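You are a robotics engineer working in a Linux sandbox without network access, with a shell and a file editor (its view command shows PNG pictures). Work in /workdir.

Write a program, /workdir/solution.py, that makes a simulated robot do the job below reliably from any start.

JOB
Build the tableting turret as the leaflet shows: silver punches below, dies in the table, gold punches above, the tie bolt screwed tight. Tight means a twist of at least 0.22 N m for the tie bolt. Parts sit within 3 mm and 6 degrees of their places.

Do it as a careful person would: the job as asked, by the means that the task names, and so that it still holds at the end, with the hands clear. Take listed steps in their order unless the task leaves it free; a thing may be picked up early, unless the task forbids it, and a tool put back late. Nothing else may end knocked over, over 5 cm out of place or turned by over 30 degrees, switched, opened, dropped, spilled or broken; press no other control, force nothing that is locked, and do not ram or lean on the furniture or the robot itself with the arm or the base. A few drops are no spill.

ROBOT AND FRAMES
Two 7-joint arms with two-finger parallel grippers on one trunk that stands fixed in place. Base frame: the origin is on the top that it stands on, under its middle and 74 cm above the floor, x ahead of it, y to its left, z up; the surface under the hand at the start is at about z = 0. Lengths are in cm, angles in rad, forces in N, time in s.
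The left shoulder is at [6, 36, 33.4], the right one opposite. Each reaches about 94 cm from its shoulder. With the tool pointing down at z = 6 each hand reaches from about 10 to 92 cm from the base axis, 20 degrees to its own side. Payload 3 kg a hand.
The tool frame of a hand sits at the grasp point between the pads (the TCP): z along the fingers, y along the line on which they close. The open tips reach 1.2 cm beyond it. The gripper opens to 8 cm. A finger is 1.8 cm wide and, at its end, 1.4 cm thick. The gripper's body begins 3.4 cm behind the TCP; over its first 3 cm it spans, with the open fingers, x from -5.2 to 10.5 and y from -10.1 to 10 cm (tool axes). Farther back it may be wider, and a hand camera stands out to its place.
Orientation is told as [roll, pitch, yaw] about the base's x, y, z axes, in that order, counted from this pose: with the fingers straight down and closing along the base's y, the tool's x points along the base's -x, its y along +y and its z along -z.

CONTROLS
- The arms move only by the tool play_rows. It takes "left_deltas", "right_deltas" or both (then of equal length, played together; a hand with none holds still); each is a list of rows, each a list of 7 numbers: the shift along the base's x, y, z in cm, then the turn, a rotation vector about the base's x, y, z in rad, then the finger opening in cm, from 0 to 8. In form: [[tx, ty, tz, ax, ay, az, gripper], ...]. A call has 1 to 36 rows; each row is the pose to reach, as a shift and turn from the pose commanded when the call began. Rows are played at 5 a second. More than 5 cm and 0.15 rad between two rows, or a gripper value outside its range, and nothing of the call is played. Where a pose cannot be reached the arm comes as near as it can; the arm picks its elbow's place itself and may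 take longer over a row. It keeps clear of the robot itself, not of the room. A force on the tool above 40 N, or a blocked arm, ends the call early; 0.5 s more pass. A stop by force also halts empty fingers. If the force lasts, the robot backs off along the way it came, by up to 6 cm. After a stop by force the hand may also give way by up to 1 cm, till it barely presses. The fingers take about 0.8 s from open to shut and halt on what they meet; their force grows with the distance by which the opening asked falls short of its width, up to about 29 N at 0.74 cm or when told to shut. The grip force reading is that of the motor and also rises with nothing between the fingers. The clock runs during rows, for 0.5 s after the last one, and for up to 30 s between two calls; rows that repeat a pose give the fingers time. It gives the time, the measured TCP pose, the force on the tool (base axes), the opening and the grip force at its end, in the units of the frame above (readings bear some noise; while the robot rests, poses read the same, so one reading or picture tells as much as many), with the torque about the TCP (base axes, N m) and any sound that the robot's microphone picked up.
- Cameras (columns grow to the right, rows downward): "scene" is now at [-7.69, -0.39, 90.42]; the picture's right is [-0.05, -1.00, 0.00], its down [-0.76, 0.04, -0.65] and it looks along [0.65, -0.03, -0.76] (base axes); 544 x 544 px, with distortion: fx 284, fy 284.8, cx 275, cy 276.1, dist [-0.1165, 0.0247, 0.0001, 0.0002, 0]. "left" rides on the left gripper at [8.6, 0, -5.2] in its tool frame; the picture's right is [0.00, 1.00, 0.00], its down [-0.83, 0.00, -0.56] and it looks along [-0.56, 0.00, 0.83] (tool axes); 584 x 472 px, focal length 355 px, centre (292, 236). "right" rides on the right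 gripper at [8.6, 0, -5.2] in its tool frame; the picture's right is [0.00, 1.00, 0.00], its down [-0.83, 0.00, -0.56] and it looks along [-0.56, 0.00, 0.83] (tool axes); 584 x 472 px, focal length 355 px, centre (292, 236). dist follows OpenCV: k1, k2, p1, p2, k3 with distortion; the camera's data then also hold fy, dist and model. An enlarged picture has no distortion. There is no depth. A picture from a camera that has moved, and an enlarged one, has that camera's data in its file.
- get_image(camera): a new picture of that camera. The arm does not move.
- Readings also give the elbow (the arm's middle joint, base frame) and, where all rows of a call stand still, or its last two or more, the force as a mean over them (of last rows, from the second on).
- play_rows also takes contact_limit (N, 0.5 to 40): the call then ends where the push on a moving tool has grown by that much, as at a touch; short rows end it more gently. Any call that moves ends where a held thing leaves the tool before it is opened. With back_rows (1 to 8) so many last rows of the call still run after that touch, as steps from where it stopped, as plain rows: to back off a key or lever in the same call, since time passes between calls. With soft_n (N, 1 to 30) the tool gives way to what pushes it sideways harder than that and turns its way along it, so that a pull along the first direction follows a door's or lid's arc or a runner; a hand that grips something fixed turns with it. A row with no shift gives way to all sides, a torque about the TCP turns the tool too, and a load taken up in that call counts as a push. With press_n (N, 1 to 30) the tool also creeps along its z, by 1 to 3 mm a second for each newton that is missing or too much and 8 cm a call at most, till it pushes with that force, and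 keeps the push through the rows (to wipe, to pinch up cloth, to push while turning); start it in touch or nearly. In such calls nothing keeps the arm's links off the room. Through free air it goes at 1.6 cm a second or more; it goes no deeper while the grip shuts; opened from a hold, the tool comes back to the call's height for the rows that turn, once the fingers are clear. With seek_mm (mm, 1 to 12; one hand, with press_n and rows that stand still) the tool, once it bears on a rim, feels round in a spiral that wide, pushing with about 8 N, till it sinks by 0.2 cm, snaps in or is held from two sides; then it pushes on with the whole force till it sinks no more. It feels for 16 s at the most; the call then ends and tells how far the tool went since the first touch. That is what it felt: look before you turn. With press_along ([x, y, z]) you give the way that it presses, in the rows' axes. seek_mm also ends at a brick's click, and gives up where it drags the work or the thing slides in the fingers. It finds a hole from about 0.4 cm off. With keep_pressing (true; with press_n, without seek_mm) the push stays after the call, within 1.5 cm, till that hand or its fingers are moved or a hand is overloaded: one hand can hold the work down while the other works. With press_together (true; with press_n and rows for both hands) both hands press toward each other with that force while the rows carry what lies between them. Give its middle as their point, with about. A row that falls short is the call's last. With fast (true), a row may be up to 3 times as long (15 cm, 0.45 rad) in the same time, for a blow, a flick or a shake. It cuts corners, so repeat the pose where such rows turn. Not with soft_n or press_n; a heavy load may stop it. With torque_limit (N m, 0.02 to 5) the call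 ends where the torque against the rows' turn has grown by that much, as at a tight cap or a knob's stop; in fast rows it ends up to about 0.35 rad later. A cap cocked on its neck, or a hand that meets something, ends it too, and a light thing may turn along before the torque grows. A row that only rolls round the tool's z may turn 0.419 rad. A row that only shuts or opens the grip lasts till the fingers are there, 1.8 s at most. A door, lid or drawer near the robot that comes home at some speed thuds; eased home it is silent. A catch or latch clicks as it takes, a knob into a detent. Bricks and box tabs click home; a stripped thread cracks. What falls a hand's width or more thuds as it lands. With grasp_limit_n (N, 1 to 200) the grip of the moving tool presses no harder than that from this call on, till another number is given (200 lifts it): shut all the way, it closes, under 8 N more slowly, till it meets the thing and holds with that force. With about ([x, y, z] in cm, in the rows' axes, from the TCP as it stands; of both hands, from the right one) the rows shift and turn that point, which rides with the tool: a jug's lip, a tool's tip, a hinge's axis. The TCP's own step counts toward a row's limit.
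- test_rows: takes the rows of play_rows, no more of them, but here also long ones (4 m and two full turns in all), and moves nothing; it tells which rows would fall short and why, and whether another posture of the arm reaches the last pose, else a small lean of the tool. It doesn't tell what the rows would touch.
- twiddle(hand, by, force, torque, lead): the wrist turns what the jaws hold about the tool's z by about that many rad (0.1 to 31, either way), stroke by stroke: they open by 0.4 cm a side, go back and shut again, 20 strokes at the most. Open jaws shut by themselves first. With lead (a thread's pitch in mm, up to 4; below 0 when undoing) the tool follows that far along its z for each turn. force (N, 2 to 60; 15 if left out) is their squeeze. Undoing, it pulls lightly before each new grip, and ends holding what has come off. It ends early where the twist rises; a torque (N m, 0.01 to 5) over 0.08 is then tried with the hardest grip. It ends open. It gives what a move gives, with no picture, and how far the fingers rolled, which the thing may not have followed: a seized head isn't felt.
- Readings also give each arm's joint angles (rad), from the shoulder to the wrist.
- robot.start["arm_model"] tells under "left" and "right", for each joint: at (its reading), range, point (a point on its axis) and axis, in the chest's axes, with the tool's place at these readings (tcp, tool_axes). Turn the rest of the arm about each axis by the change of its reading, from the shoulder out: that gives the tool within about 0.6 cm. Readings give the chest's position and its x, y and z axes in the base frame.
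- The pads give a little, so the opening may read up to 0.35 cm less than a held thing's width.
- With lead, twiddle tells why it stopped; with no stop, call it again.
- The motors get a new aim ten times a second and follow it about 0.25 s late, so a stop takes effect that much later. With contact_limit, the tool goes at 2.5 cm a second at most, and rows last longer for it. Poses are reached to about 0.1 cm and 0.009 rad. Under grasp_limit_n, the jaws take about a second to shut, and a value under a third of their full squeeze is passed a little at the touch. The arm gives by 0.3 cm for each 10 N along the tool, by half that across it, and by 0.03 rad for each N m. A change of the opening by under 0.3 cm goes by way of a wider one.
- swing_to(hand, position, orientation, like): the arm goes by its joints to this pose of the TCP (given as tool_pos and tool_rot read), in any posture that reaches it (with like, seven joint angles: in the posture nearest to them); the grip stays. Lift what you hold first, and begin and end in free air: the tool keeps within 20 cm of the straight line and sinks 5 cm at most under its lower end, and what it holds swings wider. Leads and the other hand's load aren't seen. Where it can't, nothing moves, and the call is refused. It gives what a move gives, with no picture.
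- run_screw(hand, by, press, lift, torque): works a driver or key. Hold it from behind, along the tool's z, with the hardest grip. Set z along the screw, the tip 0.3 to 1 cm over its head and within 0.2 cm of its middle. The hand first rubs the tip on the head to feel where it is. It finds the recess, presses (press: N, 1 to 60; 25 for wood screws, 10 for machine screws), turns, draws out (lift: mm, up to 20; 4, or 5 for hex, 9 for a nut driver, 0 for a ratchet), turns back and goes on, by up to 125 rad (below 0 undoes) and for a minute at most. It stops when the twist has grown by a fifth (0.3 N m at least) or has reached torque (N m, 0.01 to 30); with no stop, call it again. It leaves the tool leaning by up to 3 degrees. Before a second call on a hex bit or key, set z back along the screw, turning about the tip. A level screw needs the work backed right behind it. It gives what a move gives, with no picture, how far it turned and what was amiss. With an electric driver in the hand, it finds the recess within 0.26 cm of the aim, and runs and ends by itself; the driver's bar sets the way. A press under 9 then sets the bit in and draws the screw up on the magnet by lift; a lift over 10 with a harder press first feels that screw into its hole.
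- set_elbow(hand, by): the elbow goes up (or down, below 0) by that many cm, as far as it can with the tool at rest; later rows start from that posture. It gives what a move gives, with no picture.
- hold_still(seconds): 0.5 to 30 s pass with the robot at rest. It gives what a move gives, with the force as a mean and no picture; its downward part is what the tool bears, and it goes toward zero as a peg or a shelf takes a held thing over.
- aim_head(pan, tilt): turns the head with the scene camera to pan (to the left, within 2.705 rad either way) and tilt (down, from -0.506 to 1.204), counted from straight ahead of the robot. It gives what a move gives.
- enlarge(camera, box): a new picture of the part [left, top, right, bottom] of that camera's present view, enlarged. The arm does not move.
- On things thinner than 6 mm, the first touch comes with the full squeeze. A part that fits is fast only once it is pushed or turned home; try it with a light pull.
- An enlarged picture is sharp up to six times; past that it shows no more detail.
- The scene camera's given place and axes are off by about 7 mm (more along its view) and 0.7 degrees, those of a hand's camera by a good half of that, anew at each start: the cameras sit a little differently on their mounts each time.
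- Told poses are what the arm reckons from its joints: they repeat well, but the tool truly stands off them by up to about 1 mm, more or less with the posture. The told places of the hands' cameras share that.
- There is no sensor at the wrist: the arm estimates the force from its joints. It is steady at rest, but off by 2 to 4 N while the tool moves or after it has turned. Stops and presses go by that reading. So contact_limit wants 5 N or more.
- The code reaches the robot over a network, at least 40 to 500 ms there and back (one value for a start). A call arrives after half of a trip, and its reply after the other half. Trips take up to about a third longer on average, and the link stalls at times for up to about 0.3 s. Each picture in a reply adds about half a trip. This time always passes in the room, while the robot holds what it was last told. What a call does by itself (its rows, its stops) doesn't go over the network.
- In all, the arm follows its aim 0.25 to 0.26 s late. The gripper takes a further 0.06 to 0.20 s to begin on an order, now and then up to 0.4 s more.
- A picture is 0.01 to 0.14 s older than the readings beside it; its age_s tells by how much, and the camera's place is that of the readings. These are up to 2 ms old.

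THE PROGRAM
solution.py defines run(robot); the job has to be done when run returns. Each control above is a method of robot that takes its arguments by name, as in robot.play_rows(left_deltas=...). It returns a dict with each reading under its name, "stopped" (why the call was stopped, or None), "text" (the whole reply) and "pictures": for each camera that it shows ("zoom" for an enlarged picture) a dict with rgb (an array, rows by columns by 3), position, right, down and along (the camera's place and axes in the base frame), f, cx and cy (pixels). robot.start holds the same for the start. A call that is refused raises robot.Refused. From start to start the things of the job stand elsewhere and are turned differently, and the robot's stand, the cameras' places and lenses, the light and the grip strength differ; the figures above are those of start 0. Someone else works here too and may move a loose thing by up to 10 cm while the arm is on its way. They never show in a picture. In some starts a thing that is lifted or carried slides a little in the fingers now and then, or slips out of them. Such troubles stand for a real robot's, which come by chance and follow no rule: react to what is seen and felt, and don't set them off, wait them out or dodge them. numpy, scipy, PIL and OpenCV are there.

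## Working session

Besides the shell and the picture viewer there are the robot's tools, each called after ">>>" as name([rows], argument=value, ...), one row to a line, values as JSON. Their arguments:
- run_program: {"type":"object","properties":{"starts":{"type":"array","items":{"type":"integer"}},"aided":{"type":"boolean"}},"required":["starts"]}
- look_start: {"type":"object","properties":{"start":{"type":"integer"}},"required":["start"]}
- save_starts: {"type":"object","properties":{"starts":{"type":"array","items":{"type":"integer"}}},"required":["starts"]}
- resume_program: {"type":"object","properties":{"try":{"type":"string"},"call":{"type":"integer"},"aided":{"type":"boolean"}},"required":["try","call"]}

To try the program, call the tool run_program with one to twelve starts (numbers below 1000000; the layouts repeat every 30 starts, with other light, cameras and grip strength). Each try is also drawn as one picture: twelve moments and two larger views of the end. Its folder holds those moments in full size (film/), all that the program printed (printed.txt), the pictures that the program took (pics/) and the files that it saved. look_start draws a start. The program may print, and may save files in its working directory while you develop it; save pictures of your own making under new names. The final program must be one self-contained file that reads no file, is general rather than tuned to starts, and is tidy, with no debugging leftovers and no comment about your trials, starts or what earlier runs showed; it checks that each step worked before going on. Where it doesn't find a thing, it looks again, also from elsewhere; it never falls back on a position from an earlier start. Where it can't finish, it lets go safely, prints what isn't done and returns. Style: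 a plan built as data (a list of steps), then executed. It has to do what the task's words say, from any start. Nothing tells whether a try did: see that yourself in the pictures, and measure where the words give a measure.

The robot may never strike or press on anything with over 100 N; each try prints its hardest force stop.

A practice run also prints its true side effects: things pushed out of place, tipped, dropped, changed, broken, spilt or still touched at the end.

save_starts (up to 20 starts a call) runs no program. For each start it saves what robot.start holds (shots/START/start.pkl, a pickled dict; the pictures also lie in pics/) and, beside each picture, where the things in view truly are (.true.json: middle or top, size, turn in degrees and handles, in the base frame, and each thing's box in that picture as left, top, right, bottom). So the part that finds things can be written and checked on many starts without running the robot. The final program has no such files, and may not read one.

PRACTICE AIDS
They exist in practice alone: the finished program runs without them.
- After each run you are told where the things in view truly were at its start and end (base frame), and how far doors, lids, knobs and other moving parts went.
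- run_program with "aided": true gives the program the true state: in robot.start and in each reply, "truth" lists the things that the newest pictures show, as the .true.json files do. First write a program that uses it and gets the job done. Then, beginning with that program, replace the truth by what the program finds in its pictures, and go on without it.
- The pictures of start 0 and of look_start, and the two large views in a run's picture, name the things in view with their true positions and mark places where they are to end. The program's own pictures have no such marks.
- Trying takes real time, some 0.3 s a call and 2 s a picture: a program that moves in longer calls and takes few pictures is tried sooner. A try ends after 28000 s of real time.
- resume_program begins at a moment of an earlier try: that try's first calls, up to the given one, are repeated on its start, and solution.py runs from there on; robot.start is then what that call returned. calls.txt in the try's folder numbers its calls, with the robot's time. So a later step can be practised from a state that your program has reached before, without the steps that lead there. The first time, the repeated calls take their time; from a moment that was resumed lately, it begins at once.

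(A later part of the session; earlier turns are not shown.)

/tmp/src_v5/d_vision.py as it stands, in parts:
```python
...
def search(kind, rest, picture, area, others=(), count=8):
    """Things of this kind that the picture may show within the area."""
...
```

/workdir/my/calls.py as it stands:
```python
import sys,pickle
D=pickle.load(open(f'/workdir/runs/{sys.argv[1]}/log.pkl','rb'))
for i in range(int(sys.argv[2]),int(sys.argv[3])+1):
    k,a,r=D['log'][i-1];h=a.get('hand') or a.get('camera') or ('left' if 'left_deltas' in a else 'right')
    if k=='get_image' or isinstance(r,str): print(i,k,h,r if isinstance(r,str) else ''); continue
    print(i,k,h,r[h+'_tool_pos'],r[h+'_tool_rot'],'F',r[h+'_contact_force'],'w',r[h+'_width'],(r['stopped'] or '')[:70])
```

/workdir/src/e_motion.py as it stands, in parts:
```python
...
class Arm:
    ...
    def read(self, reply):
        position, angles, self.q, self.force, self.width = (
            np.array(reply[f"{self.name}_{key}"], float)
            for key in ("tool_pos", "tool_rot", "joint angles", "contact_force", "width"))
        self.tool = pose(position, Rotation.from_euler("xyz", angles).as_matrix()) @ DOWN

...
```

```bash
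cd /workdir; grep -n "STEP fit the tie bolt" runs/031_start52/debug.txt; awk '/STEP fit the punch guide/{f=1} f' runs/031_start52/debug.txt | head -60 | cut -c1-260
```

```text
179:[259 546s cpu252] STEP fit the tie bolt 
[243 516s cpu249] STEP fit the punch guide 
[243 516s cpu250] take punch guide [72.9, 13.5, 2.2] right cost 1.13 w 3.0 tilt 15
[245 522s cpu250]    seen 0.96 moved [-0.03, -0.13, 0.0] ('off', [0.11, -0.03, -0.0], 'tilt', 0, 'yaw', np.float64(0.6))
[248 527s cpu250]    shut 2.97 err [-0.06, 0.01, -0.03] F [0.8, -0.5, -0.7]
[249 529s cpu250]    put [73.7, -5.1, 19.4] cost 0.34
[252 534s cpu252]    held ('off', [0.02, 0.04, 0.01], 'tilt', 0, 'yaw', np.float64(1.5)) grip 0.23 0.96 0.03 w 2.97
[252 534s cpu252]    host 0.47 0.99 moved [-0.02, -0.07, 0.0] ('off', [0.09, -0.1, -0.01], 'tilt', 0, 'yaw', np.float64(-0.0))
[254 539s cpu252]    lowered; left 0.47 err [-0.03, 0.09] F [0.0, 0.3, -2.2]
[255 542s cpu252]     # play_rows ['the right tool went since the first touch: [-0.02, 0.05, -0.5]', 'stopped in row 3 (right hand): it sank and bears again, or is held from two sides; the commanded pose is now the measured one']
[256 543s cpu252]    lowered; left -0.06 err [0.0, 0.0] F [-2.5, -1.0, 3.2]
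[259 546s cpu252]    host 1.0 0.93 moved [0.05, -0.04, 0.0] ('off', [0.14, -0.14, 0.04], 'tilt', 0, 'yaw', np.float64(0.9))
[259 546s cpu252]    rest punch guide 0.93 moved [0.0, 0.0, 0.0] ('off', [0.14, -0.14, 0.04], 'tilt', 0, 'yaw', np.float64(0.9))
[259 546s cpu252] STEP fit the tie bolt 
[259 546s cpu254] take tie bolt [77.3, 26.7, 1.2] left cost 1.77 w 3.5 tilt 60
[262 556s cpu254]    seen 0.64 moved [-0.05, 0.03, -0.0] ('off', [0.16, 0.14, -0.05], 'tilt', 83)
[265 561s cpu254]    shut 3.5 err [-0.0, 0.0, 0.03] F [2.0, -1.0, -1.0]
[266 562s cpu254]    put [73.7, -5.2, 13.0] cost 0.52
[270 572s cpu258]    held ('off', [0.04, 0.99, 0.54], 'tilt', 5) grip 0.69 0.84 0.27 w 3.46
[270 572s cpu258]    put [73.7, -5.2, 13.0] cost 0.23
[272 574s cpu259]    held ('off', [0.2, 0.94, 0.08], 'tilt', 8) grip 0.69 0.83 0.13 w 3.46
[272 574s cpu259]    host 0.0 0.0 moved [0.0, 0.0, 0.0] ('off', [0.14, -0.14, 0.04], 'tilt', 0, 'yaw', np.float64(0.9))
[274 580s cpu259]    lowered; left 10.64 err [0.01, 0.04] F [-1.0, -1.6, -1.0]
[275 589s cpu259]     # play_rows ['the left tool went since the first touch: [-0.05, -0.32, -2.25]', 'stopped in row 3 (left hand): it sank and bears again, or is held from two sides; the commanded pose is now the measured one']
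[276 590s cpu259]    lowered; left 8.41 err [-0.01, 0.0] F [-0.8, -1.4, 1.2]
[277 608s cpu259]     # play_rows ['the left tool went since the first touch: [-0.03, 0.04, -0.2]']
[278 612s cpu259]    lowered; left 1.36 err [0.02, -0.08] F [0.2, 2.4, 0.3]
[281 615s cpu259]    rest tie bolt 0.62 moved [0.01, -0.0, 3.44] ('off', [0.64, 2.76, -1.95], 'tilt', 22)
[285 620s cpu263]    examined [73.7, -5.2, 19.9] [([73.8, -5.3, 21.9], 0, 0.54)]
[298 662s cpu279]    examined [75.3, -28.2, 1.0] [([74.5, -28.8, 6.8], 0, 0.4), ([68.4, -37.0, 0.9], 87, 0.35), ([75.8, -28.8, 6.7], 16, 0.34)]
[316 705s cpu290]    examined [80.7, -1.4, 1.7] [([80.3, -1.8, 1.7], 83, 0.24), ([70.7, 2.5, 6.8], 0, 0.17)]
[325 723s cpu294]    examined [70.0, 2.5, 1.4] [([69.5, 2.4, 1.4], 83, 0.27)]
[333 744s cpu306]    examined [73.2, -42.3, 1.1] [([68.5, -37.7, 1.2], 90, 0.48), ([73.3, -42.2, 1.1], 83, 0.48), ([73.5, -42.5, 1.5], 83, 0.45)]
[341 768s cpu313]    examined [52.4, -22.2, 6.8] [([52.4, -21.9, 6.8], 0, 0.38), ([53.7, -24.3, 6.8], 0, 0.35), ([53.0, -22.7, 6.7], 15, 0.32)]
[341 768s cpu313]  
[341 768s cpu313] TROUBLE the tie bolt could not be found 
[346 781s cpu317]    examined [73.7, -5.2, 19.9] [([73.7, -5.2, 23.3], 0, 0.41), ([62.1, -5.5, 6.8], 0, 0.19), ([62.1, -5.2, 6.8], 2, 0.14)]
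[374 849s cpu336]    examined [61.4, -25.8, 6.8] [([75.2, -28.9, 1.5], 83, 0.42), ([62.5, -29.3, 6.8], 8, 0.37), ([62.5, -29.3, 6.8], 8, 0.37)]
[379 865s cpu342]    examined [73.2, -42.3, 1.1] [([73.3, -42.3, 1.1], 83, 0.51), ([75.9, -42.3, 1.1], 83, 0.47), ([72.8, -42.3, 0.9], 86, 0.46)]
[387 884s cpu349]    examined [52.5, -22.1, 6.8] [([52.4, -21.5, 6.8], 0, 0.38), ([54.9, -28.3, 6.8], 0, 0.36), ([56.4, -34.0, 6.5], 3, 0.2)]
[387 884s cpu349]  
[387 884s cpu349] TROUBLE the tie bolt could not be found 
[392 898s cpu354]    examined [73.7, -5.2, 19.9] [([73.7, -5.2, 23.1], 0, 0.45), ([62.1, -5.5, 6.8], 0, 0.22), ([62.1, -4.9, 6.8], 5, 0.15)]
[419 960s cpu372]    examined [68.5, -33.6, 1.1] [([68.5, -33.8, 1.1], 83, 0.49), ([72.4, -29.1, 1.2], 83, 0.45), ([73.3, -42.1, 1.2], 83, 0.37)]
[423 974s cpu379]    examined [72.6, -42.3, 1.2] [([72.4, -42.2, 1.2], 83, 0.47), ([73.0, -42.3, 0.8], 84, 0.43), ([80.4, -38.3, 1.2], 83, 0.37)]
[431 997s cpu386]    examined [52.5, -22.1, 6.8] [([54.1, -26.6, 6.8], 0, 0.37), ([52.4, -21.8, 6.8], 0, 0.37), ([52.6, -21.0, 6.7], 9, 0.34)]
[431 997s cpu386]  
[431 997s cpu386] TROUBLE the tie bolt could not be found 
[436 1010s cpu391]    examined [73.7, -5.2, 19.9] [([73.7, -5.2, 23.2], 0, 0.44), ([62.0, -4.9, 7.2], 6, 0.19), ([62.0, -4.9, 7.2], 6, 0.19)]
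[447 1039s cpu401]    examined [80.9, -32.9, 1.2] [([80.6, -33.4, 1.2], 83, 0.41), ([77.0, -42.3, 1.2], 83, 0.39), ([76.1, -42.2, 1.2], 90, 0.34)]
[465 1082s cpu411]    examined [69.1, 1.3, 1.1] [([66.7, -1.7, 6.8], 0, 0.38), ([67.1, -1.6, 6.8], 3, 0.38), ([67.1, -1.6, 6.8], 3, 0.38)]
[473 1102s cpu419]    examined [61.5, -25.9, 6.8] [([75.4, -28.5, 1.4], 83, 0.32), ([61.1, -24.8, 6.8], 13, 0.31), ([61.1, -24.8, 6.8], 13, 0.31)]
[478 1116s cpu426]    examined [73.3, -42.3, 1.1] [([73.2, -42.3, 1.1], 83, 0.51), ([76.2, -42.3, 1.1], 83, 0.46), ([72.7, -42.4, 1.0], 85, 0.45)]
[486 1138s cpu437]    examined [67.6, -33.6, 1.4] [([72.9, -29.0, 1.1], 89, 0.45), ([67.7, -33.3, 1.2], 83, 0.43), ([73.5, -29.1, 1.6], 83, 0.41)]
[490 1152s cpu442]    examined [52.5, -22.1, 6.8] [([51.5, -13.5, 7.1], 15, 0.37), ([51.5, -13.5, 7.1], 15, 0.37), ([52.3, -24.5, 6.8], 0, 0.34)]
[490 1152s cpu442]  
[490 1152s cpu442] TROUBLE the tie bolt could not be found 
[494 1164s cpu446]    examined [73.7, -5.2, 19.9] [([74.2, -5.0, 19.9], 0, 0.47), ([73.7, -5.2, 22.2], 0, 0.45)]
[505 1189s cpu452]    examined [58.6, -17.0, 1.5] [([58.4, -16.9, 1.5], 83, 0.34)]
[526 1240s cpu468]    examined [73.3, -42.3, 1.1] [([68.5, -38.3, 1.2], 83, 0.53), ([73.3, -42.4, 1.1], 83, 0.53), ([68.3, -37.7, 0.9], 86, 0.47)]
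[531 1257s cpu473]    examined [68.5, -33.7, 1.1] [([68.4, -33.5, 1.1], 83, 0.45), ([75.7, -42.1, 1.5], 83, 0.4), ([75.9, -42.2, 1.1], 90, 0.39)]
```

View /workdir/runs/031_start52/film.png

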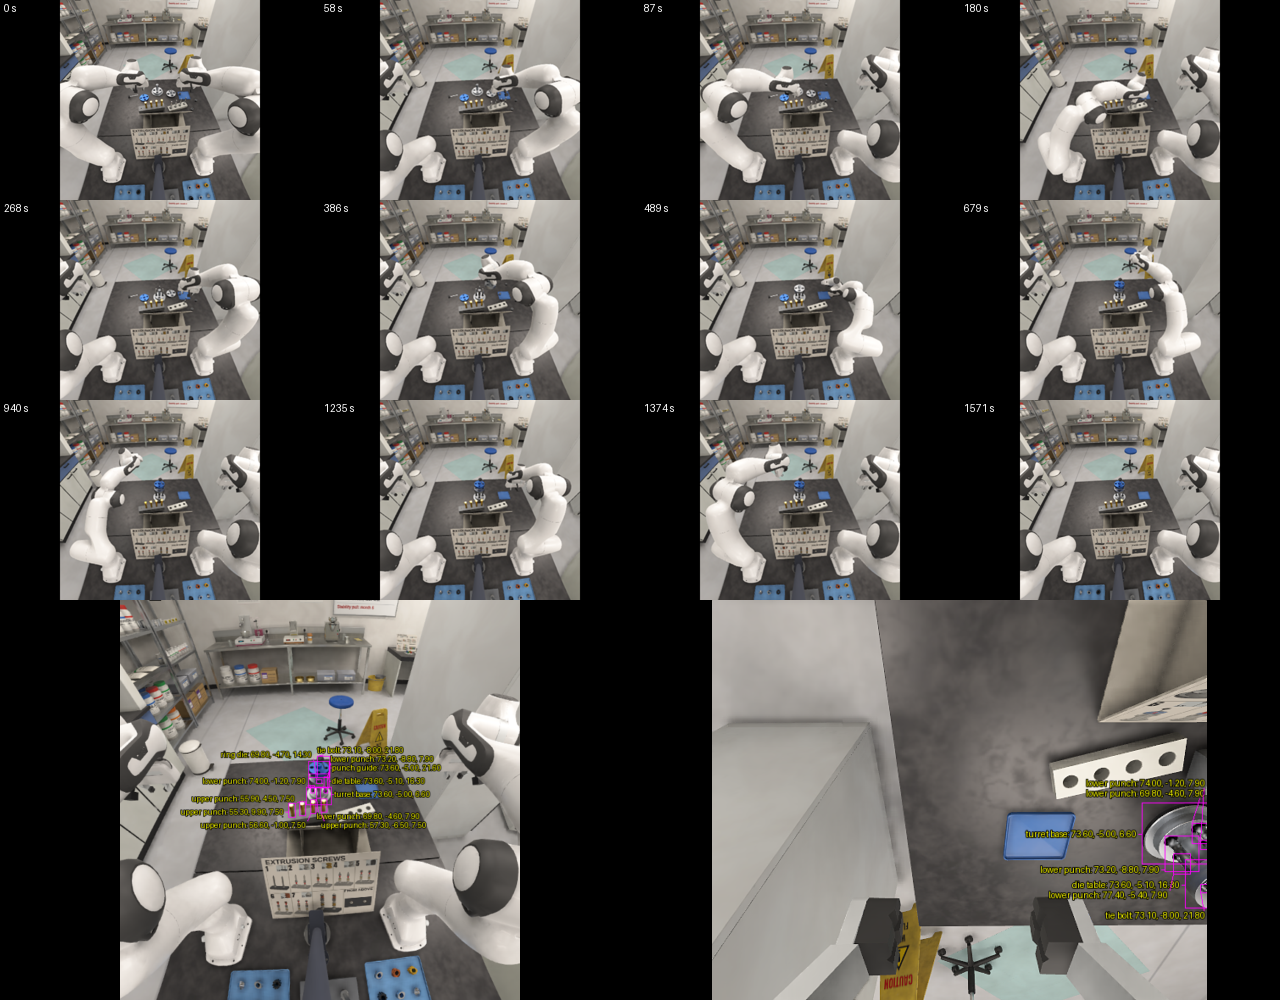

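```bash
cd /workdir; export OMP_NUM_THREADS=1 OPENBLAS_NUM_THREADS=1; cat my/load.py my/mshow.py my/held.py; python my/calls.py 031_start52 260 286 | cut -c1-200
```

```text
import glob,pickle,time,sys
exec(''.join(open(f).read() for f in sorted(glob.glob('/workdir/src/*.py'))))
def draw(pic,things,others=(),col=(255,0,0),im=None,s=1):
    if im is None: im=cv2.resize(pic.rgb.clip(0,255).astype(np.uint8),None,fx=s,fy=s,interpolation=cv2.INTER_CUBIC)
    for t in things:
        for u,v in pic.project(visible_edges(pic,t,others)[0]): cv2.circle(im,(int(((u+.5)*s-.5)*8),int(((v+.5)*s-.5)*8)),4,col,-1,cv2.LINE_AA,3)
    return im
def sheet(ims,cols=3,out='/workdir/my/m.png'):
    h=max(i.shape[0] for i in ims);w=max(i.shape[1] for i in ims);M=np.zeros((h*((len(ims)+cols-1)//cols),w*cols,3),np.uint8)
    for k,i in enumerate(ims): M[h*(k//cols):h*(k//cols)+i.shape[0],w*(k%cols):w*(k%cols)+i.shape[1]]=i
    cv2.imwrite(out,M[...,::-1])
S0=pickle.load(open('/workdir/shots/1/start.pkl','rb'))
def toolof(st,h): return pose(st[h+'_tool_pos'],Rotation.from_euler('xyz',st[h+'_tool_rot']).as_matrix())@DOWN
def mklens(): return {h:Lens(S0['pictures'][h],toolof(S0,h)) for h in('left','right')}
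KN={k.name:k for k in (BASE,TABLE,GUIDE,LOWER,UPPER,DIE,BOLT)}
import os,json
np.set_printoptions(linewidth=200,suppress=True)
if os.path.exists('/workdir/my/m.png'): os.remove('/workdir/my/m.png')
def picfiles(run): return sorted([f for f in glob.glob(run+'/pics/*.png') if '/000_' not in f],key=lambda f:int(f.split('/')[-1].split('_')[0]))
def logpics(run,only=None):
    D=pickle.load(open(f'/workdir/runs/{run}/log.pkl','rb'));st=D['start'];L={h:Lens(S0['pictures'][h] if 'pictures' not in st or h not in st['pictures'] else st['pictures'][h],toolof(st if h in st.get('pictures',{}) else S0,h)) for h in('left','right')};P=[]
    for i,(k,a,r) in enumerate(D['log']):
        if k=="get_image" and only and i+1 not in only: continue
        if k=="get_image" and a["camera"] in L:
            p=Picture(r['pictures'][a['camera']],L[a['camera']],st[a['camera']+'_width']);p.n=i+1;p.truth=r.get('truth');P.append(p)
        elif isinstance(r,dict) and 'left_width' in r: st=r
    import re,ast
    c=re.findall(r'calibrated \d+ (.*)',open(f'/workdir/runs/{run}/debug.txt').read())
    if c:
        for h,e in zip(L,ast.literal_eval(c[-1])): L[h].error=np.array(e)/[1,1,1,100,100,100,100]
    return P
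def crop(p,point,half=9,size=380,things=()):
    c=p.project(np.array([point],float))[0];r=half*p.f/norm(p.eye-point);s=size/2/r
    im=cv2.warpAffine(p.rgb.clip(0,255).astype(np.uint8),np.array([[s,0,size/2-s*c[0]],[0,s,size/2-s*c[1]]]),(size,size),flags=cv2.INTER_CUBIC)
    for t in things:
        for u,v in (p.project(visible_edges(p,t,())[0])-c)*s+size/2: cv2.circle(im,(int(u*8),int(v*8)),6,(255,0,0),-1,cv2.LINE_AA,3)
    return cv2.putText(im,str(getattr(p,'n','')),(3,16),0,.6,(255,255,0),2)
def seeing(P,point): return sorted([p for p in P if p.sample(p.free,np.array([point],float))[0]],key=lambda p:norm(p.eye-point))
# mshow.py run:n,n run:n ...
exec(open('/workdir/my/st.py').read())
ims=[]
for a in sys.argv[1:]:
    run,ns=a.split(':')
    ims+=[cv2.putText(cv2.resize(draw(p,[]),None,fx=.75,fy=.75,interpolation=cv2.INTER_AREA),f'{run[9:]}:{p.n}',(3,16),0,.6,(255,255,0),2) for p in logpics(run,list(map(int,ns.split(','))))]
sheet(ims,2 if len(ims) in(2,4) else 3)
import re,sys,ast,numpy as np
for f in sys.argv[1:]:
    take=None;n=0
    for l in open(f+'/debug.txt'):
        if '] take' in l: take=l.strip()
        m=re.search(r"held \('off', (\[.*?\]), 'tilt', (\d+)",l)
        if m:
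            n+=1
            if np.linalg.norm(ast.literal_eval(m[1]))>.33 or 1<int(m[2])<75: print(f.split('/')[-1],re.sub(r'\[\d+ .*?\] take','',take),'|',l.split()[0],m[1],m[2])
    print(f,n)
260 swing_to right [39.95, -52.03, 45.07] [0.002, 0.0, 0.0] F [-1.1, 4.8, 0.4] w 4.46 
261 swing_to left [74.26, 34.78, 8.4] [-0.001, 0.407, 1.925] F [-4.6, 3.9, -2.4] w 2.48 
262 get_image left 
263 play_rows left [74.67, 33.75, 5.68] [0.0, 0.407, 1.925] F [-5.1, 3.5, -1.6] w 4.88 
264 play_rows left [75.24, 32.25, 2.03] [-0.001, 0.407, 1.925] F [2.2, -0.6, -0.5] w 4.88 
265 play_rows left [75.23, 32.28, 2.01] [-0.001, 0.407, 1.925] F [2.0, -1.0, -1.0] w 3.5 
266 play_rows left [75.18, 32.28, 4.97] [-0.002, 0.405, 1.925] F [0.8, -1.3, -1.6] w 3.5 
267 swing_to left [75.05, 20.93, 16.81] [-0.033, -0.01, 0.782] F [3.6, -0.2, -0.2] w 3.5 
268 swing_to left [78.51, 7.08, 40.49] [-0.072, -0.595, -0.593] F [3.6, -2.2, 0.2] w 3.46 
269 swing_to left [73.75, -5.12, 39.6] [0.003, -1.051, -1.679] F [3.7, -3.2, -0.8] w 3.46 
270 get_image left 
271 swing_to left [73.69, -4.75, 40.29] [-0.005, -1.099, -1.677] F [5.6, -3.6, -1.5] w 3.46 
272 get_image left 
273 play_rows left [73.71, -4.82, 38.94] [-0.005, -1.047, -1.686] F [7.3, -3.6, 0.1] w 3.46 
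274 play_rows left [73.73, -4.72, 37.14] [-0.003, -1.049, -1.686] F [-1.0, -1.6, -1.0] w 3.46 stopped in row 12 (left hand): the force on the tool changed by as muc
275 play_rows left [73.67, -5.06, 34.9] [-0.011, -1.07, -1.681] F [0.0, 0.7, -0.3] w 3.46 stopped in row 3 (left hand): it sank and bears again, or is held from
276 play_rows left [73.66, -5.06, 34.91] [-0.009, -1.07, -1.683] F [-0.8, -1.4, 1.2] w 3.46 stopped in row 3 (left hand): the force on the tool changed by as much
277 play_rows left [73.62, -5.01, 34.69] [-0.002, -1.072, -1.712] F [-1.7, -3.1, 8.8] w 3.46 
278 play_rows left [73.64, -5.09, 27.86] [-0.014, -1.047, -1.695] F [0.2, 2.4, 0.3] w 3.46 stopped in row 19 (left hand): the force on the tool changed by as muc
279 play_rows left [73.53, -5.06, 27.88] [-0.014, -1.049, -1.695] F [1.3, 1.7, -1.4] w 4.85 
280 play_rows left [74.42, 0.97, 31.33] [-0.014, -1.049, -1.693] F [1.7, 2.8, 0.5] w 4.85 
281 get_image left 
282 swing_to left [75.92, 0.54, 35.15] [0.382, 0.172, -2.995] F [-0.2, 1.9, 1.3] w 4.85 
283 get_image left 
284 swing_to left [64.63, -8.56, 33.3] [-0.644, 0.499, 2.017] F [1.3, 2.6, 0.2] w 4.85 
285 get_image left 
286 swing_to left [63.58, 5.53, 31.99] [0.002, 0.047, -0.785] F [0.2, 2.6, -0.1] w 4.85 
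```

```bash
cd /workdir; cat src/d_vision.py
```

```text
# ---------------------------------------------------------------- seeing

# How far a fit may move a thing: x, y, z and the turns about them.
ON_TABLE = np.array([3, 3, 1e-4, 1e-5, 1e-5, 0.3])
IN_HOLE = np.array([0.02, 0.02, 1, 1e-5, 1e-5, 0.02])
AT_HOME = np.array([0.02, 0.02, 0.02, 1e-5, 1e-5, 0.02])
IN_HAND = np.array([0.01, 0.1, 0.5, 0.004, 0.08, 0.05])
FREE = np.array([1, 1, 1, 0.15, 0.15, 0.15])
LEANS = np.array([turn(angle * np.array([np.cos(a), np.sin(a), 0]))
                  for angle in np.arange(0, 0.33, 0.015) for a in around(int(1 + 360 * angle))])
TUMBLES = [turn(a * Z) @ turn(tilt * Y) for tilt in np.linspace(0, QUARTER, 9) for a in around(int(1 + 32 * np.sin(tilt)))]
MOUNT_ERROR = np.array([0.4, 0.4, 0.4, 0.007, 0.007, 0.007, 0.005])     # shift, turn, focal length
EDGE_STRENGTH = 5.0         # grey levels a pixel, summed over the colours, from which an edge counts


class Lens:
    """A hand camera: its place on the tool as told, and how it truly differs from that."""

    def __init__(self, told, tool):
        self.told_mount = inv(tool) @ camera_pose(told)
        self.f, self.centre = told["f"], np.array([told["cx"], told["cy"]])
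        self.size = np.array(told["rgb"].shape[1::-1])
        self.error = np.zeros(7)

    @property
    def offset(self):
        return pose(self.error[:3]) @ turn(self.error[3:6])

    @property
    def mount(self):
        return self.told_mount @ self.offset


def camera_pose(told):
    axes = np.array([told["right"], told["down"], told["along"]]).T
    return pose(told["position"], Rotation.from_matrix(axes).as_matrix())


class Picture:
    """A hand camera's picture, with its gradients and the part of it that the fingers leave free."""

    def __init__(self, told, lens, opening):
        self.lens, self.told_pose = lens, camera_pose(told)
        self.told_f, self.centre = told["f"], np.array([told["cx"], told["cy"]]) - 0.5
        self.rgb = cv2.GaussianBlur(np.asarray(told["rgb"], np.float32), (0, 0), 0.7)
        self.gx, self.gy = gradients(self.rgb)
        self.free = np.zeros(self.rgb.shape[:2], np.uint8)
        self.free[3:-3, 3:-3] = 1
        tool = self.told_pose @ inv(lens.told_mount)
        pad = [(x, y, z) for x in (-1.05, 1.05) for y in (-0.12, 1.55) for z in (-1.15, 1.35)]
        shank = [(x, y + out, z) for x in (-1.25, 1.25) for y in (0.7, 1.7) for out, z in ((0, -1), (1.3, -3.4))]
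        for side in (-1, 1):
            for piece in (pad, shank):
                corners = self.project(apply(tool, (np.array(piece) + opening / 2 * Y) * [1, side, 1]))
                cv2.fillConvexPoly(self.free, cv2.convexHull(corners.astype(np.int32)), 0)

    @property
    def pose(self):
        return self.told_pose @ self.lens.offset

    @property
    def eye(self):
        return self.pose[:3, 3]

    @property
    def f(self):
        return self.told_f * (1 + self.lens.error[6])

    @property
    def matrix(self):
        return np.array([[self.f, 0, self.centre[0]], [0, self.f, self.centre[1]], [0, 0, 1]]) @ inv(self.pose)[:3]

    def rays(self, pixels):
        return np.c_[(pixels - self.centre) / self.f, np.ones(len(pixels))]

    def project(self, points):
        matrix = self.matrix
        image = points @ matrix[:, :3].T + matrix[:, 3]
        return np.where(image[..., 2:] > 0.5, image[..., :2] / np.maximum(image[..., 2:], 0.5), -1e4)

    def sample(self, image, points):
        pixels = self.project(points).astype(np.float32)
        values = cv2.remap(image, pixels.reshape(len(points), -1, 2), None, cv2.INTER_LINEAR)
        return values.reshape(points.shape[:-1] + image.shape[2:])

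    def edge_strength(self, points, ways):
        """How strongly the picture shows edges that run these ways at these points."""
        along = unit(self.project(points + 0.01 * ways) - self.project(points))
        gx, gy = self.sample(self.gx, points), self.sample(self.gy, points)
        across = gx * along[..., 1:] - gy * along[..., :1]
        return np.sqrt((3 * across ** 2 - 2 * (gx ** 2 + gy ** 2)).sum(-1).clip(0))

    def hue(self, points):
        """The colour that most of these points show."""
        red, green, blue = self.sample(self.rgb, points).T + 8
        if np.mean(blue > 1.55 * red) > 0.55:
            return "blue"
        return "gold" if np.mean((red > 1.45 * blue) & (green > 1.25 * blue)) > 0.3 else "grey"

    def from_above(self, z, corner, cells, grid):
        """Edge directions, as doubled angles, on a grid that lies level at height z."""
        to_world = np.array([[grid, 0, corner[0]], [0, grid, corner[1]], [0, 0, z], [0, 0, 1]])
        warp = self.matrix @ to_world
        flags = cv2.INTER_LINEAR | cv2.WARP_INVERSE_MAP
        blur = 0.45 * grid * self.told_f / max(self.eye[2] - z, 5)
        flat = cv2.warpPerspective(cv2.GaussianBlur(self.rgb, (0, 0), blur), warp, cells, flags=flags)
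        seen = cv2.erode(cv2.warpPerspective(self.free, warp, cells, flags=flags), np.ones((3, 3), np.uint8))
        seen &= warp[2, 0] * np.arange(cells[0]) + warp[2, 1] * np.arange(cells[1])[:, None] + warp[2, 2] > 0
        gx, gy = gradients(flat)
        doubled = ((gx + 1j * gy) ** 2).sum(-1)
        return (seen * doubled / ((gx ** 2 + gy ** 2).sum(-1) + (2 * EDGE_STRENGTH) ** 2)).astype(np.complex64)


def gradients(rgb):
    return cv2.Scharr(rgb, -1, 1, 0) / 32, cv2.Scharr(rgb, -1, 0, 1) / 32


def visible_edges(picture, thing, others):
    """The thing's edge points that the picture should show, their directions, and their share of all."""
    eye = picture.eye
    points, ways = thing.edges(eye)
    facing = ~thing.hides(points, eye, -0.15)
    keep = facing & (picture.sample(picture.free, points) > 0)
    for other in others:
        if other is not thing and keep.any():
            keep &= ~other.hides(points + 0.4 * unit(eye - points), eye, 0.05)
    return points[keep], ways[keep], keep.sum() / max(facing.sum(), 1)


def agreement(strength):
    return strength ** 3 / (strength ** 3 + EDGE_STRENGTH ** 3)


def support(picture, thing, others=()):
    """How well the picture bears out the thing's edges, and what share of them it can show."""
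    points, ways, share = visible_edges(picture, thing, others)
    if len(points) < 8:
        return 0.0, 0.0
    across = unit(np.cross(points - picture.eye, ways))
    near = points[:, None] + np.linspace(-0.06, 0.06, 5)[:, None] * across[:, None]
    return float(agreement(picture.edge_strength(near, ways[:, None]).max(1)).mean()), share


def is_mere_hole(thing, pictures, others):
    """Whether what has the rim of a die lacks its bore and the even face round that."""
    if thing.kind is not DIE or lean(thing.pose) > 1:
        return False
    evidence = 0
    for picture in pictures:
        bore, share = support(picture, Thing(DIE_BORE, thing.pose), others)
        face = visible_edges(picture, Thing(DIE_FACE, thing.pose), others)[0]
        if len(face) and unit(picture.eye - thing.middle) @ thing.pose[:3, 2] > 0.5:
            slopes = norm(np.c_[picture.sample(picture.gx, face), picture.sample(picture.gy, face)], axis=1)
            evidence += share * (bore - agreement(slopes / 2).mean() - 0.33)
    return evidence < 0.03


def scan(thing, poses, pictures, others=()):
    """Moves the thing to that one of these poses which the pictures bear out best."""
    moves, scores = poses @ inv(thing.pose), np.zeros(len(poses))
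    for picture in pictures:
        points, ways, share = visible_edges(picture, thing, others)
        if share:
            turned = ways @ moves[:, :3, :3].transpose(0, 2, 1)
            scores += agreement(picture.edge_strength(apply(moves, points), turned)).sum(1)
    if scores.any():
        thing.pose = poses[scores.argmax()]


@dataclass
class Sighting:
    """Edge points of a thing, in its own frame, with the pixels at which a picture shows them."""
    picture: Picture
    thing: Thing
    points: np.ndarray
    ways: np.ndarray
    pixels: np.ndarray
    weights: np.ndarray


def sight(picture, thing, others, reach):
    """Looks across each visible edge of the thing for the edge in the picture. A list of one sighting, or none."""
    points, ways, _ = visible_edges(picture, thing, others)
    if len(points) < 8:
        return []
    pixel = norm(points - picture.eye, axis=1).mean() / picture.told_f
    reach = max(reach, 1.5 * pixel)
    steps = np.linspace(-reach, reach, int(np.clip(4 * reach / pixel, 9, 80)))
    across = unit(np.cross(points - picture.eye, ways))
    strength = picture.edge_strength(points[:, None] + steps[:, None] * across[:, None], ways[:, None])
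    strength = ndimage.gaussian_filter1d(strength, 0.8, axis=1)
    before, here, after = strength[:, :-2], strength[:, 1:-1], strength[:, 2:]
    merit = np.sqrt(here) * (here > before) * (here >= after) * np.exp(-(steps[1:-1] / reach) ** 2)
    best = np.arange(len(points)), merit.argmax(1)
    between = (after[best] - before[best]) / (4 * here[best] - 2 * before[best] - 2 * after[best] + 1e-6)
    offsets = steps[1:-1][best[1]] + between.clip(-1, 1) * (steps[1] - steps[0])
    weights = (merit[best] > 0) * here[best] ** 2 / (here[best] ** 2 + 2 * EDGE_STRENGTH ** 2)
    return [Sighting(picture, thing, apply(inv(thing.pose), points), ways @ thing.pose[:3, :3],
                     picture.project(points + offsets[:, None] * across), weights)]


def adjust(sightings, width, freedom, lenses=()):
    """Moves the sighted things, and corrects the given lenses, so that the edges meet their pixels."""
    things = list(dict.fromkeys(s.thing for s in sightings))
    first = 6 * len(things)
    spread = np.concatenate([freedom] * len(things) + [MOUNT_ERROR] * len(lenses))
    gone = np.concatenate([np.zeros(first)] + [lens.error for lens in lenses])
    rows, offsets = [], []
    for s in sightings:
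        points, camera = apply(s.thing.pose, s.points), s.picture.pose
        across = unit(np.cross(points - s.picture.eye, s.ways @ s.thing.pose[:3, :3].T))
        seen, way = apply(inv(camera), points), across @ camera[:3, :3]
        offsets.append((way * s.picture.rays(s.pixels)).sum(1) * seen[:, 2])
        row, k = np.zeros((len(points), len(gone))), 6 * things.index(s.thing)
        row[:, k:k + 6] = np.c_[across, np.cross(points - s.thing.middle, across)]
        if s.picture.lens in lenses:
            k = first + 7 * lenses.index(s.picture.lens)
            row[:, k:k + 7] = np.c_[-way, np.cross(way, seen), (way * seen)[:, :2].sum(1)]
        rows.append(row)
    rows, offsets, weights = np.vstack(rows), np.concatenate(offsets), np.concatenate([s.weights for s in sightings])
    step = np.zeros(len(gone))
    for scale in (1.0, 0.6, 0.4, 0.4):
        trust = weights / (1 + ((offsets - rows @ step) / (scale * width)) ** 2) / 0.15 ** 2
        step = np.linalg.solve((rows.T * trust) @ rows + np.diag(spread ** -2),
                               rows.T @ (trust * offsets) - gone / spread ** 2)
    for thing, move in zip(things, step[:first].reshape(-1, 6)):
        thing.pose = pose(thing.middle + move[:3]) @ turn(move[3:]) @ pose(-thing.middle) @ thing.pose
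    for lens, change in zip(lenses, step[first:].reshape(-1, 7)):
        lens.error = lens.error + change


def fit(thing, pictures, others=(), reach=0.5, freedom=ON_TABLE):
    """Moves the thing onto its edges in the pictures, and notes and returns how well they bear it out."""
    for width in np.geomspace(reach, 0.1, 5):
        sightings = [s for picture in pictures for s in sight(picture, thing, others, width)]
        if sightings:
            adjust(sightings, width, freedom)
    scores, shares = np.array([support(picture, thing, others) for picture in pictures]).T
    enough = 0.12 if thing.host else 0.5        # less needs to show of a part where one is expected
    thing.support = scores @ shares / max(shares.sum(), 1e-6) * min(1, shares.max() / enough)
    return thing.support


def fit_nearby(thing, pictures, others, reach):
    """A twin of the thing, fitted to the pictures within this reach of it."""
    twin, others = replace(thing), [other for other in others if other is not thing]
    step = reach / np.ceil(reach / 0.15)
    moves = shifts(X, -reach, reach, step)[:, None] @ shifts(Y, -reach, reach, step)
    scan(twin, moves.reshape(-1, 4, 4) @ twin.pose, pictures, others)
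    fit(twin, pictures, others, 0.25)
    return twin


def fit_lengthwise(rod, pictures, others, freedom=ON_TABLE):
    """Settles what the sides of a rod leave open: where along them it lies, and which way round."""
    side = unit(np.cross(rod.pose[:3, 2], Z + 1e-3 * X))
    half_turns = [Z, side] if freedom[3] > 0.01 else [Z]
    twins = [replace(rod, pose=pose(rod.middle) @ turn(np.pi * axis) @ pose(-rod.middle) @ rod.pose)
             for axis in [0 * Z] + half_turns]
    for twin in twins:
        scan(twin, twin.pose @ shifts(Z, -4, 4, 0.1), pictures, others)
        fit(twin, pictures, others, 0.25, freedom)
    best = max(twins, key=lambda twin: twin.support)
    rod.pose, rod.support = best.pose, best.support


def fit_freely(thing, pictures, others):
    """A twin of the thing that may lean, or lie higher up on the lines of sight of the first picture."""
    twin, eye = replace(thing, place=None), pictures[0].eye
    if thing.kind in RODS and thing.upright:
        scan(twin, np.r_[thing.pose @ LEANS, thing.pose @ pose(13 * Z) @ LEANS @ pose(-13 * Z)], pictures, others)
    else:
        ends = apply(thing.pose, [0 * Z, thing.kind.height * Z])
        rays, poses = (eye - ends) / (eye - ends)[:, 2:], []
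        for slope in np.arange(-3, 3.1, 0.15) if thing.kind in RODS else [0]:
            first, last = ends + rays * (abs(slope) + np.array([[slope], [-slope]]))
            sloped = pose((first + last) / 2) @ turn(np.cross(thing.pose[:3, 2], unit(last - first)))
            poses += list(shifts(rays.mean(0), -0.6, 9, 0.2) @ sloped @ pose(-thing.middle) @ thing.pose)
        scan(twin, np.array(poses), pictures, others)
    fit(twin, pictures, others, 0.5, FREE)
    if thing.kind in RODS and not thing.upright:
        fit_lengthwise(twin, pictures, others, FREE)
    return twin


def fit_in_hole(thing, pictures, others):
    """A twin of the thing, all the way down in its hole unless the pictures clearly show it higher up."""
    home, raised = replace(thing), replace(thing)
    scan(raised, shifts(Z, 0, thing.place.depth + 0.5, 0.05) @ thing.pose, pictures, others)
    gain = fit(raised, pictures, others, 0.2, IN_HOLE) - fit(home, pictures, others, 0.2, AT_HOME)
    return raised if gain > 0.08 else home


def fit_in_hand(thing, tool, picture, others):
    """A twin of a held thing, fitted as it can slide down and swing between the fingers."""
    across, up = tool[:3, 1], thing.pose[:3, 2]
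    pinch = thing.pose[:3, 3] + up * min((tool - thing.pose)[:3, 3] @ up, thing.kind.height - 0.5)
    frame = pose(pinch, np.transpose([np.cross(across, up), across, up]))
    view = copy(picture)
    view.told_pose = inv(frame) @ picture.told_pose
    held, *others = (replace(other, pose=inv(frame) @ other.pose) for other in [thing, *others])
    twins = [replace(held, pose=turn(angle * Y) @ pose(-slide * Z) @ held.pose)
             for slide in (0, 0.4, 0.8) for angle in (0, -0.05, 0.05, -0.11, 0.11, -0.2, 0.2)]
    best = max(twins, key=lambda twin: fit(twin, [view], others, 0.3, IN_HAND) - 0.08 * deviation(twin, held.pose))
    return replace(best, pose=frame @ best.pose)


def correlate(spectrum, cells, marks):
    """How well edges that run as marked in these cells match a view from above, for each shift of them."""
    kernel, cells = np.zeros_like(spectrum), np.round(cells)
    np.add.at(kernel, (cells.imag.astype(int) % kernel.shape[0], cells.real.astype(int) % kernel.shape[1]), marks)
    return fft.ifft2(spectrum * fft.fft2(kernel).conj()).real


def tumbled(kind, point, pictures, others, count):
    """Small parts, turned any way, that all these pictures may show near a point."""
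    models = [Thing(kind, pose(point) @ tumble @ pose(-kind.height / 2 * Z)) for tumble in TUMBLES]
    spots = point + np.mgrid[-4:4:0.2, -4:4:0.2, -2:3:0.2].reshape(3, -1).T
    scores, corner = np.zeros((len(models), len(spots)), np.float32), point - 64 * kind.grid
    for picture in pictures:
        def cells(points):
            rays = points - picture.eye
            return (picture.eye + rays * (point - picture.eye)[2] / rays[..., 2:] - corner) @ [1, 1j, 0] / kind.grid

        spectrum = fft.fft2(picture.from_above(point[2], corner, (128, 128), kind.grid))
        rows, columns = (np.round(part).astype(int).clip(0, 127) for part in (cells(spots).imag, cells(spots).real))
        for model, score in zip(models, scores):
            points, ways = model.edges(picture.eye)
            facing = ~model.hides(points, picture.eye, -0.15)
            marks = -facing.astype(float) * np.exp(2j * np.angle(cells(points + 0.01 * ways) - cells(points)))
            score += correlate(spectrum, cells(points) - cells(point), marks / facing.sum())[rows, columns]
    parts = [Thing(kind, pose(spots[k] - point) @ models[scores[:, k].argmax()].pose)
             for k in cheapest(spots, -scores.max(0), 0.5, count)]
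    for part in parts:
        fit(part, pictures, others, 0.3, FREE)
    return parts


def candidates(kind, rest, picture, area, count):
    """Poses at which the main edges of a thing that rests so match the picture best."""
    model = Thing(kind, rest)
    points, ways = model.edges(1e3 * Z + 1e-3 * X)
    keep = ~model.hides(points, 1e3 * Z, -0.15) & (np.abs(ways[:, 2]) < 0.8)
    if model.upright:
        keep &= np.abs(points[:, 2] - rest[2, 3] - kind.face) < 0.1
    z, period = points[keep, 2].mean(), kind.period if model.upright else 2 * np.pi
    spots, marks = points[keep] @ [1, 1j, 0], -(unit(ways[keep, :2]) @ [1, 1j]) ** 2 / keep.sum()
    if kind is LEAFLET:         # its foot is a line that ends, unlike a seam in the bench
        spots, marks = np.r_[spots, spots / 3 + 22 * np.sign(spots.real)], np.r_[marks, -marks / 2]
    corner, cells = area[0], tuple(cv2.getOptimalDFTSize(int(n)) for n in (area[1] - area[0]) / kind.grid)
    spectrum = fft.fft2(picture.from_above(z, corner, cells, kind.grid))
    best, angles = np.zeros(spectrum.shape, np.float32), np.zeros(spectrum.shape, np.float32)
    for angle in np.arange(0, period + 1e-3, 2.2 * kind.grid / np.abs(spots).max()):
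        score = correlate(spectrum, spots * np.exp(1j * angle) / kind.grid, marks * np.exp(2j * angle))
        angles[score > best] = angle
        best = np.maximum(best, score)
    peaks = np.argwhere((best == ndimage.maximum_filter(best, 11)) & (best > 0.12))
    peaks = sorted(peaks, key=lambda peak: -best[tuple(peak)])[:count]
    return [pose((*(corner + peak[::-1] * kind.grid), 0)) @ turn(angles[tuple(peak)] * Z) @ rest for peak in peaks]


def skin(picture, thing, others):
    """Points on the thing that tell its colour."""
    points = visible_edges(picture, thing, others)[0]
    local = apply(inv(thing.pose), points)
    return apply(thing.pose, np.r_[local * [0.85, 0.85, 1], local * [0.45, 0.45, 1]])


def search(kind, rest, picture, area, others=(), count=8):
    """Things of this kind that the picture may show within the area."""
    found = []
    poses = candidates(kind, rest, picture, area, count)
    if kind in (LEAFLET, UPPER_RACK):
        poses += [T @ turn(np.pi * Z) for T in poses]
    for T in poses:
        thing = Thing(kind, T)
        if fit(thing, [picture], others, 3 * kind.grid * (2 if kind is LEAFLET else 1)) > 0.3:
            if kind in RODS and not thing.upright:
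                fit_lengthwise(thing, [picture], others)
            if thing.support > 0.3 and picture.hue(skin(picture, thing, others)) in kind.hue:
                found.append(thing)
    return found
```

```bash
cd /workdir; export OMP_NUM_THREADS=1 OPENBLAS_NUM_THREADS=1; python my/mshow.py 031_start52:262,270,272,281,283,285
```

```text
(no output)
```

View /workdir/my/m.png

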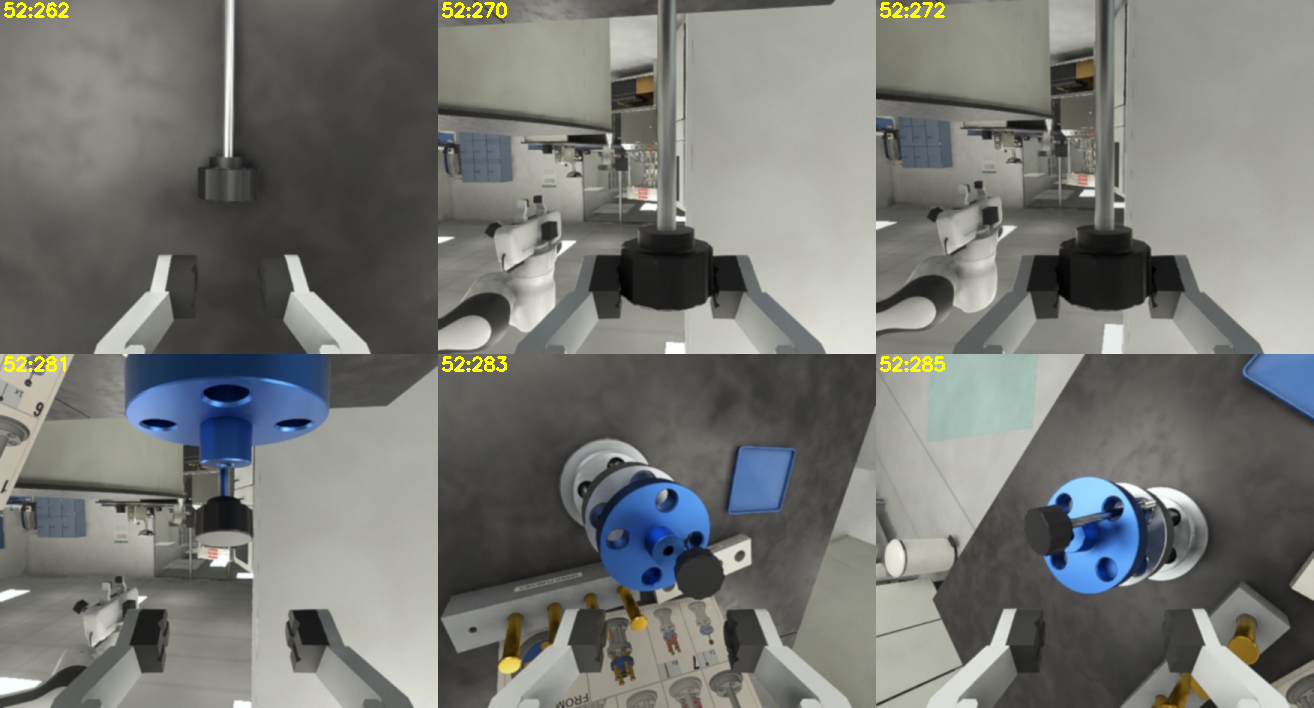

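```bash
cd /workdir; cat > my/bolts.py <<'E'
import re,sys,glob
for f in sys.argv[1:]:
    try: L=open(f+'/debug.txt').read().split('\n')
    except: continue
    cur=None
    for l in L:
        m=re.search(r'take (.*?) \[.*\] (\w+) cost \S+ w (\S+) tilt (\S+)',l)
        if m or 'STEP' in l:
            if cur: print(cur)
            cur=None
        if m and (m[1]=='tie bolt' or 'punch ' not in m[1] and 'punch' in m[1] and int(m[4])>45): cur=f'{f[5:]} {m[1][:5]} {m[2][0]} w{m[3]} t{m[4]}:'
        if cur:
            m=re.search(r"held \('off', (\[.*?\]), 'tilt', (\d+).*grip (\S+) (\S+) (\S+)",l)
            if m: cur+=f' H(t{m[2]} d{m[3]} g{m[5]})'
            m=re.search(r"lowered; left (\S+)",l)
            if m: cur+=' L'+m[1]
            if 'TROUBLE' in l: cur+=' !'+l.split('TROUBLE')[1][-18:]; print(cur); cur=None
E
python my/bolts.py runs/02[6-9]* runs/03*
```

```text
026_start47 tie b r w0.8 t120: H(t83 d0.31 g0.09) L-0.0
026_start47 tie b r w3.5 t75: H(t0 d0.22 g0.01) L-0.04
026_start59 tie b l w0.8 t75: H(t83 d0.72 g0.09) L0.08
026_start59 tie b l w3.5 t75: H(t1 d0.12 g0.0) L0.25
026_start68 tie b l w0.8 t120: H(t83 d0.54 g0.57) L-0.03
026_start68 tie b l w0.8 t75: H(t0 d0.51 g0.14) L0.0
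026_start86 tie b l w0.8 t105: H(t100 d0.47 g0.19) L0.18
026_start86 tie b r w0.8 t75: H(t0 d0.17 g0.0) L0.0 !taken to its seat 
027_start32 tie b l w3.5 t75: ! of the left hand 
027_start32 tie b r w3.5 t60: !of the right hand 
027_start35 lower r w1.9 t75: !of the right hand 
027_start35 lower r w1.9 t75: H(t0 d0.09 g0.0) L0.08
027_start35 lower l w1.9 t75: H(t0 d0.43 g0.32) L-0.37
028_start37 tie b l w3.5 t75: H(t1 d0.59 g0.1) H(t2 d0.06 g-0.0) L10.62 L10.57 L10.51 !olt did not go in 
028_start37 tie b l w3.5 t75: H(t1 d0.22 g0.12) L0.12
029_start30 tie b l w0.8 t75: H(t10 d0.57 g0.03) L7.87 L-0.13 !ould not be found 
029_start33 tie b l w0.8 t120: H(t87 d0.77 g0.29) H(t83 d0.05 g-0.0) L-0.09
029_start33 tie b l w3.5 t75: H(t0 d0.45 g0.05) L0.14
029_start44 tie b l w0.8 t75: H(t0 d0.09 g-0.03) L0.02
029_start57 tie b l w0.8 t105: H(t83 d0.3 g0.26) L0.03
029_start57 tie b l w3.5 t75: H(t1 d0.1 g0.01) L0.07
030_start45 tie b r w3.5 t60: H(t0 d0.19 g-0.02) L0.06
030_start46 tie b l w3.5 t60: H(t0 d0.2 g0.0) L0.03
030_start49 tie b r w3.5 t45: H(t1 d0.22 g-0.01) L0.04
030_start60 tie b l w0.8 t75: H(t0 d0.57 g0.04) L-0.02
030_start64 tie b l w3.5 t45: H(t2 d0.61 g0.02) L10.79 L10.7 L10.58 !olt did not go in 
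030_start64 tie b l w0.8 t75: H(t0 d0.44 g0.22) L0.02
030_start65 tie b l w3.5 t75: H(t1 d0.88 g0.26) H(t4 d0.09 g-0.0) L11.09 L0.2
030_start66 tie b l w3.5 t75: H(t0 d0.16 g0.02) L-0.02
030_start69 tie b l w3.5 t75: H(t0 d0.06 g0.01) L0.04
030_start72 tie b l w3.5 t75: H(t1 d0.69 g0.05) L0.19
030_start78 tie b l w3.5 t75: H(t1 d0.2 g0.14) L10.8 L-0.04
030_start84 lower r w1.9 t75: H(t4 d0.77 g0.22) H(t2 d0.14 g0.0) L-0.13
030_start84 tie b r w3.5 t75: H(t1 d0.29 g0.02) L0.31 L0.17
031_start40 tie b r w0.8 t90: H(t83 d0.21 g0.06) L-0.15
031_start40 tie b r w3.5 t75: H(t1 d0.27 g0.01) L-0.08
031_start43 tie b l w0.8 t75: H(t0 d0.12 g0.0) L0.03
031_start50 tie b l w3.5 t60: H(t0 d0.16 g0.0) L-0.1
031_start51 tie b l w3.5 t75: H(t0 d0.23 g0.03) L-0.22
031_start52 tie b l w3.5 t60: H(t5 d0.69 g0.27) H(t8 d0.69 g0.13) L10.64 L8.41 L1.36 !ould not be found 
031_start53 tie b l w3.5 t75: H(t1 d0.3 g0.01) L0.08
031_start55 tie b l w3.5 t75: H(t0 d0.17 g0.13) L-0.06
031_start58 tie b l w3.5 t75: H(t1 d0.52 g0.02) L10.86 L0.04
031_start62 tie b l w3.5 t75: H(t0 d0.42 g0.2) L0.1
031_start63 tie b l w0.8 t120: H(t84 d0.57 g0.38) H(t83 d0.11 g0.0) L0.05
031_start63 tie b l w3.5 t75: H(t0 d0.11 g0.01) L0.26
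031_start71 tie b l w3.5 t45: H(t0 d0.22 g0.23) L-0.01
031_start74 tie b l w0.8 t75: H(t0 d0.33 g0.1) L-0.0
```

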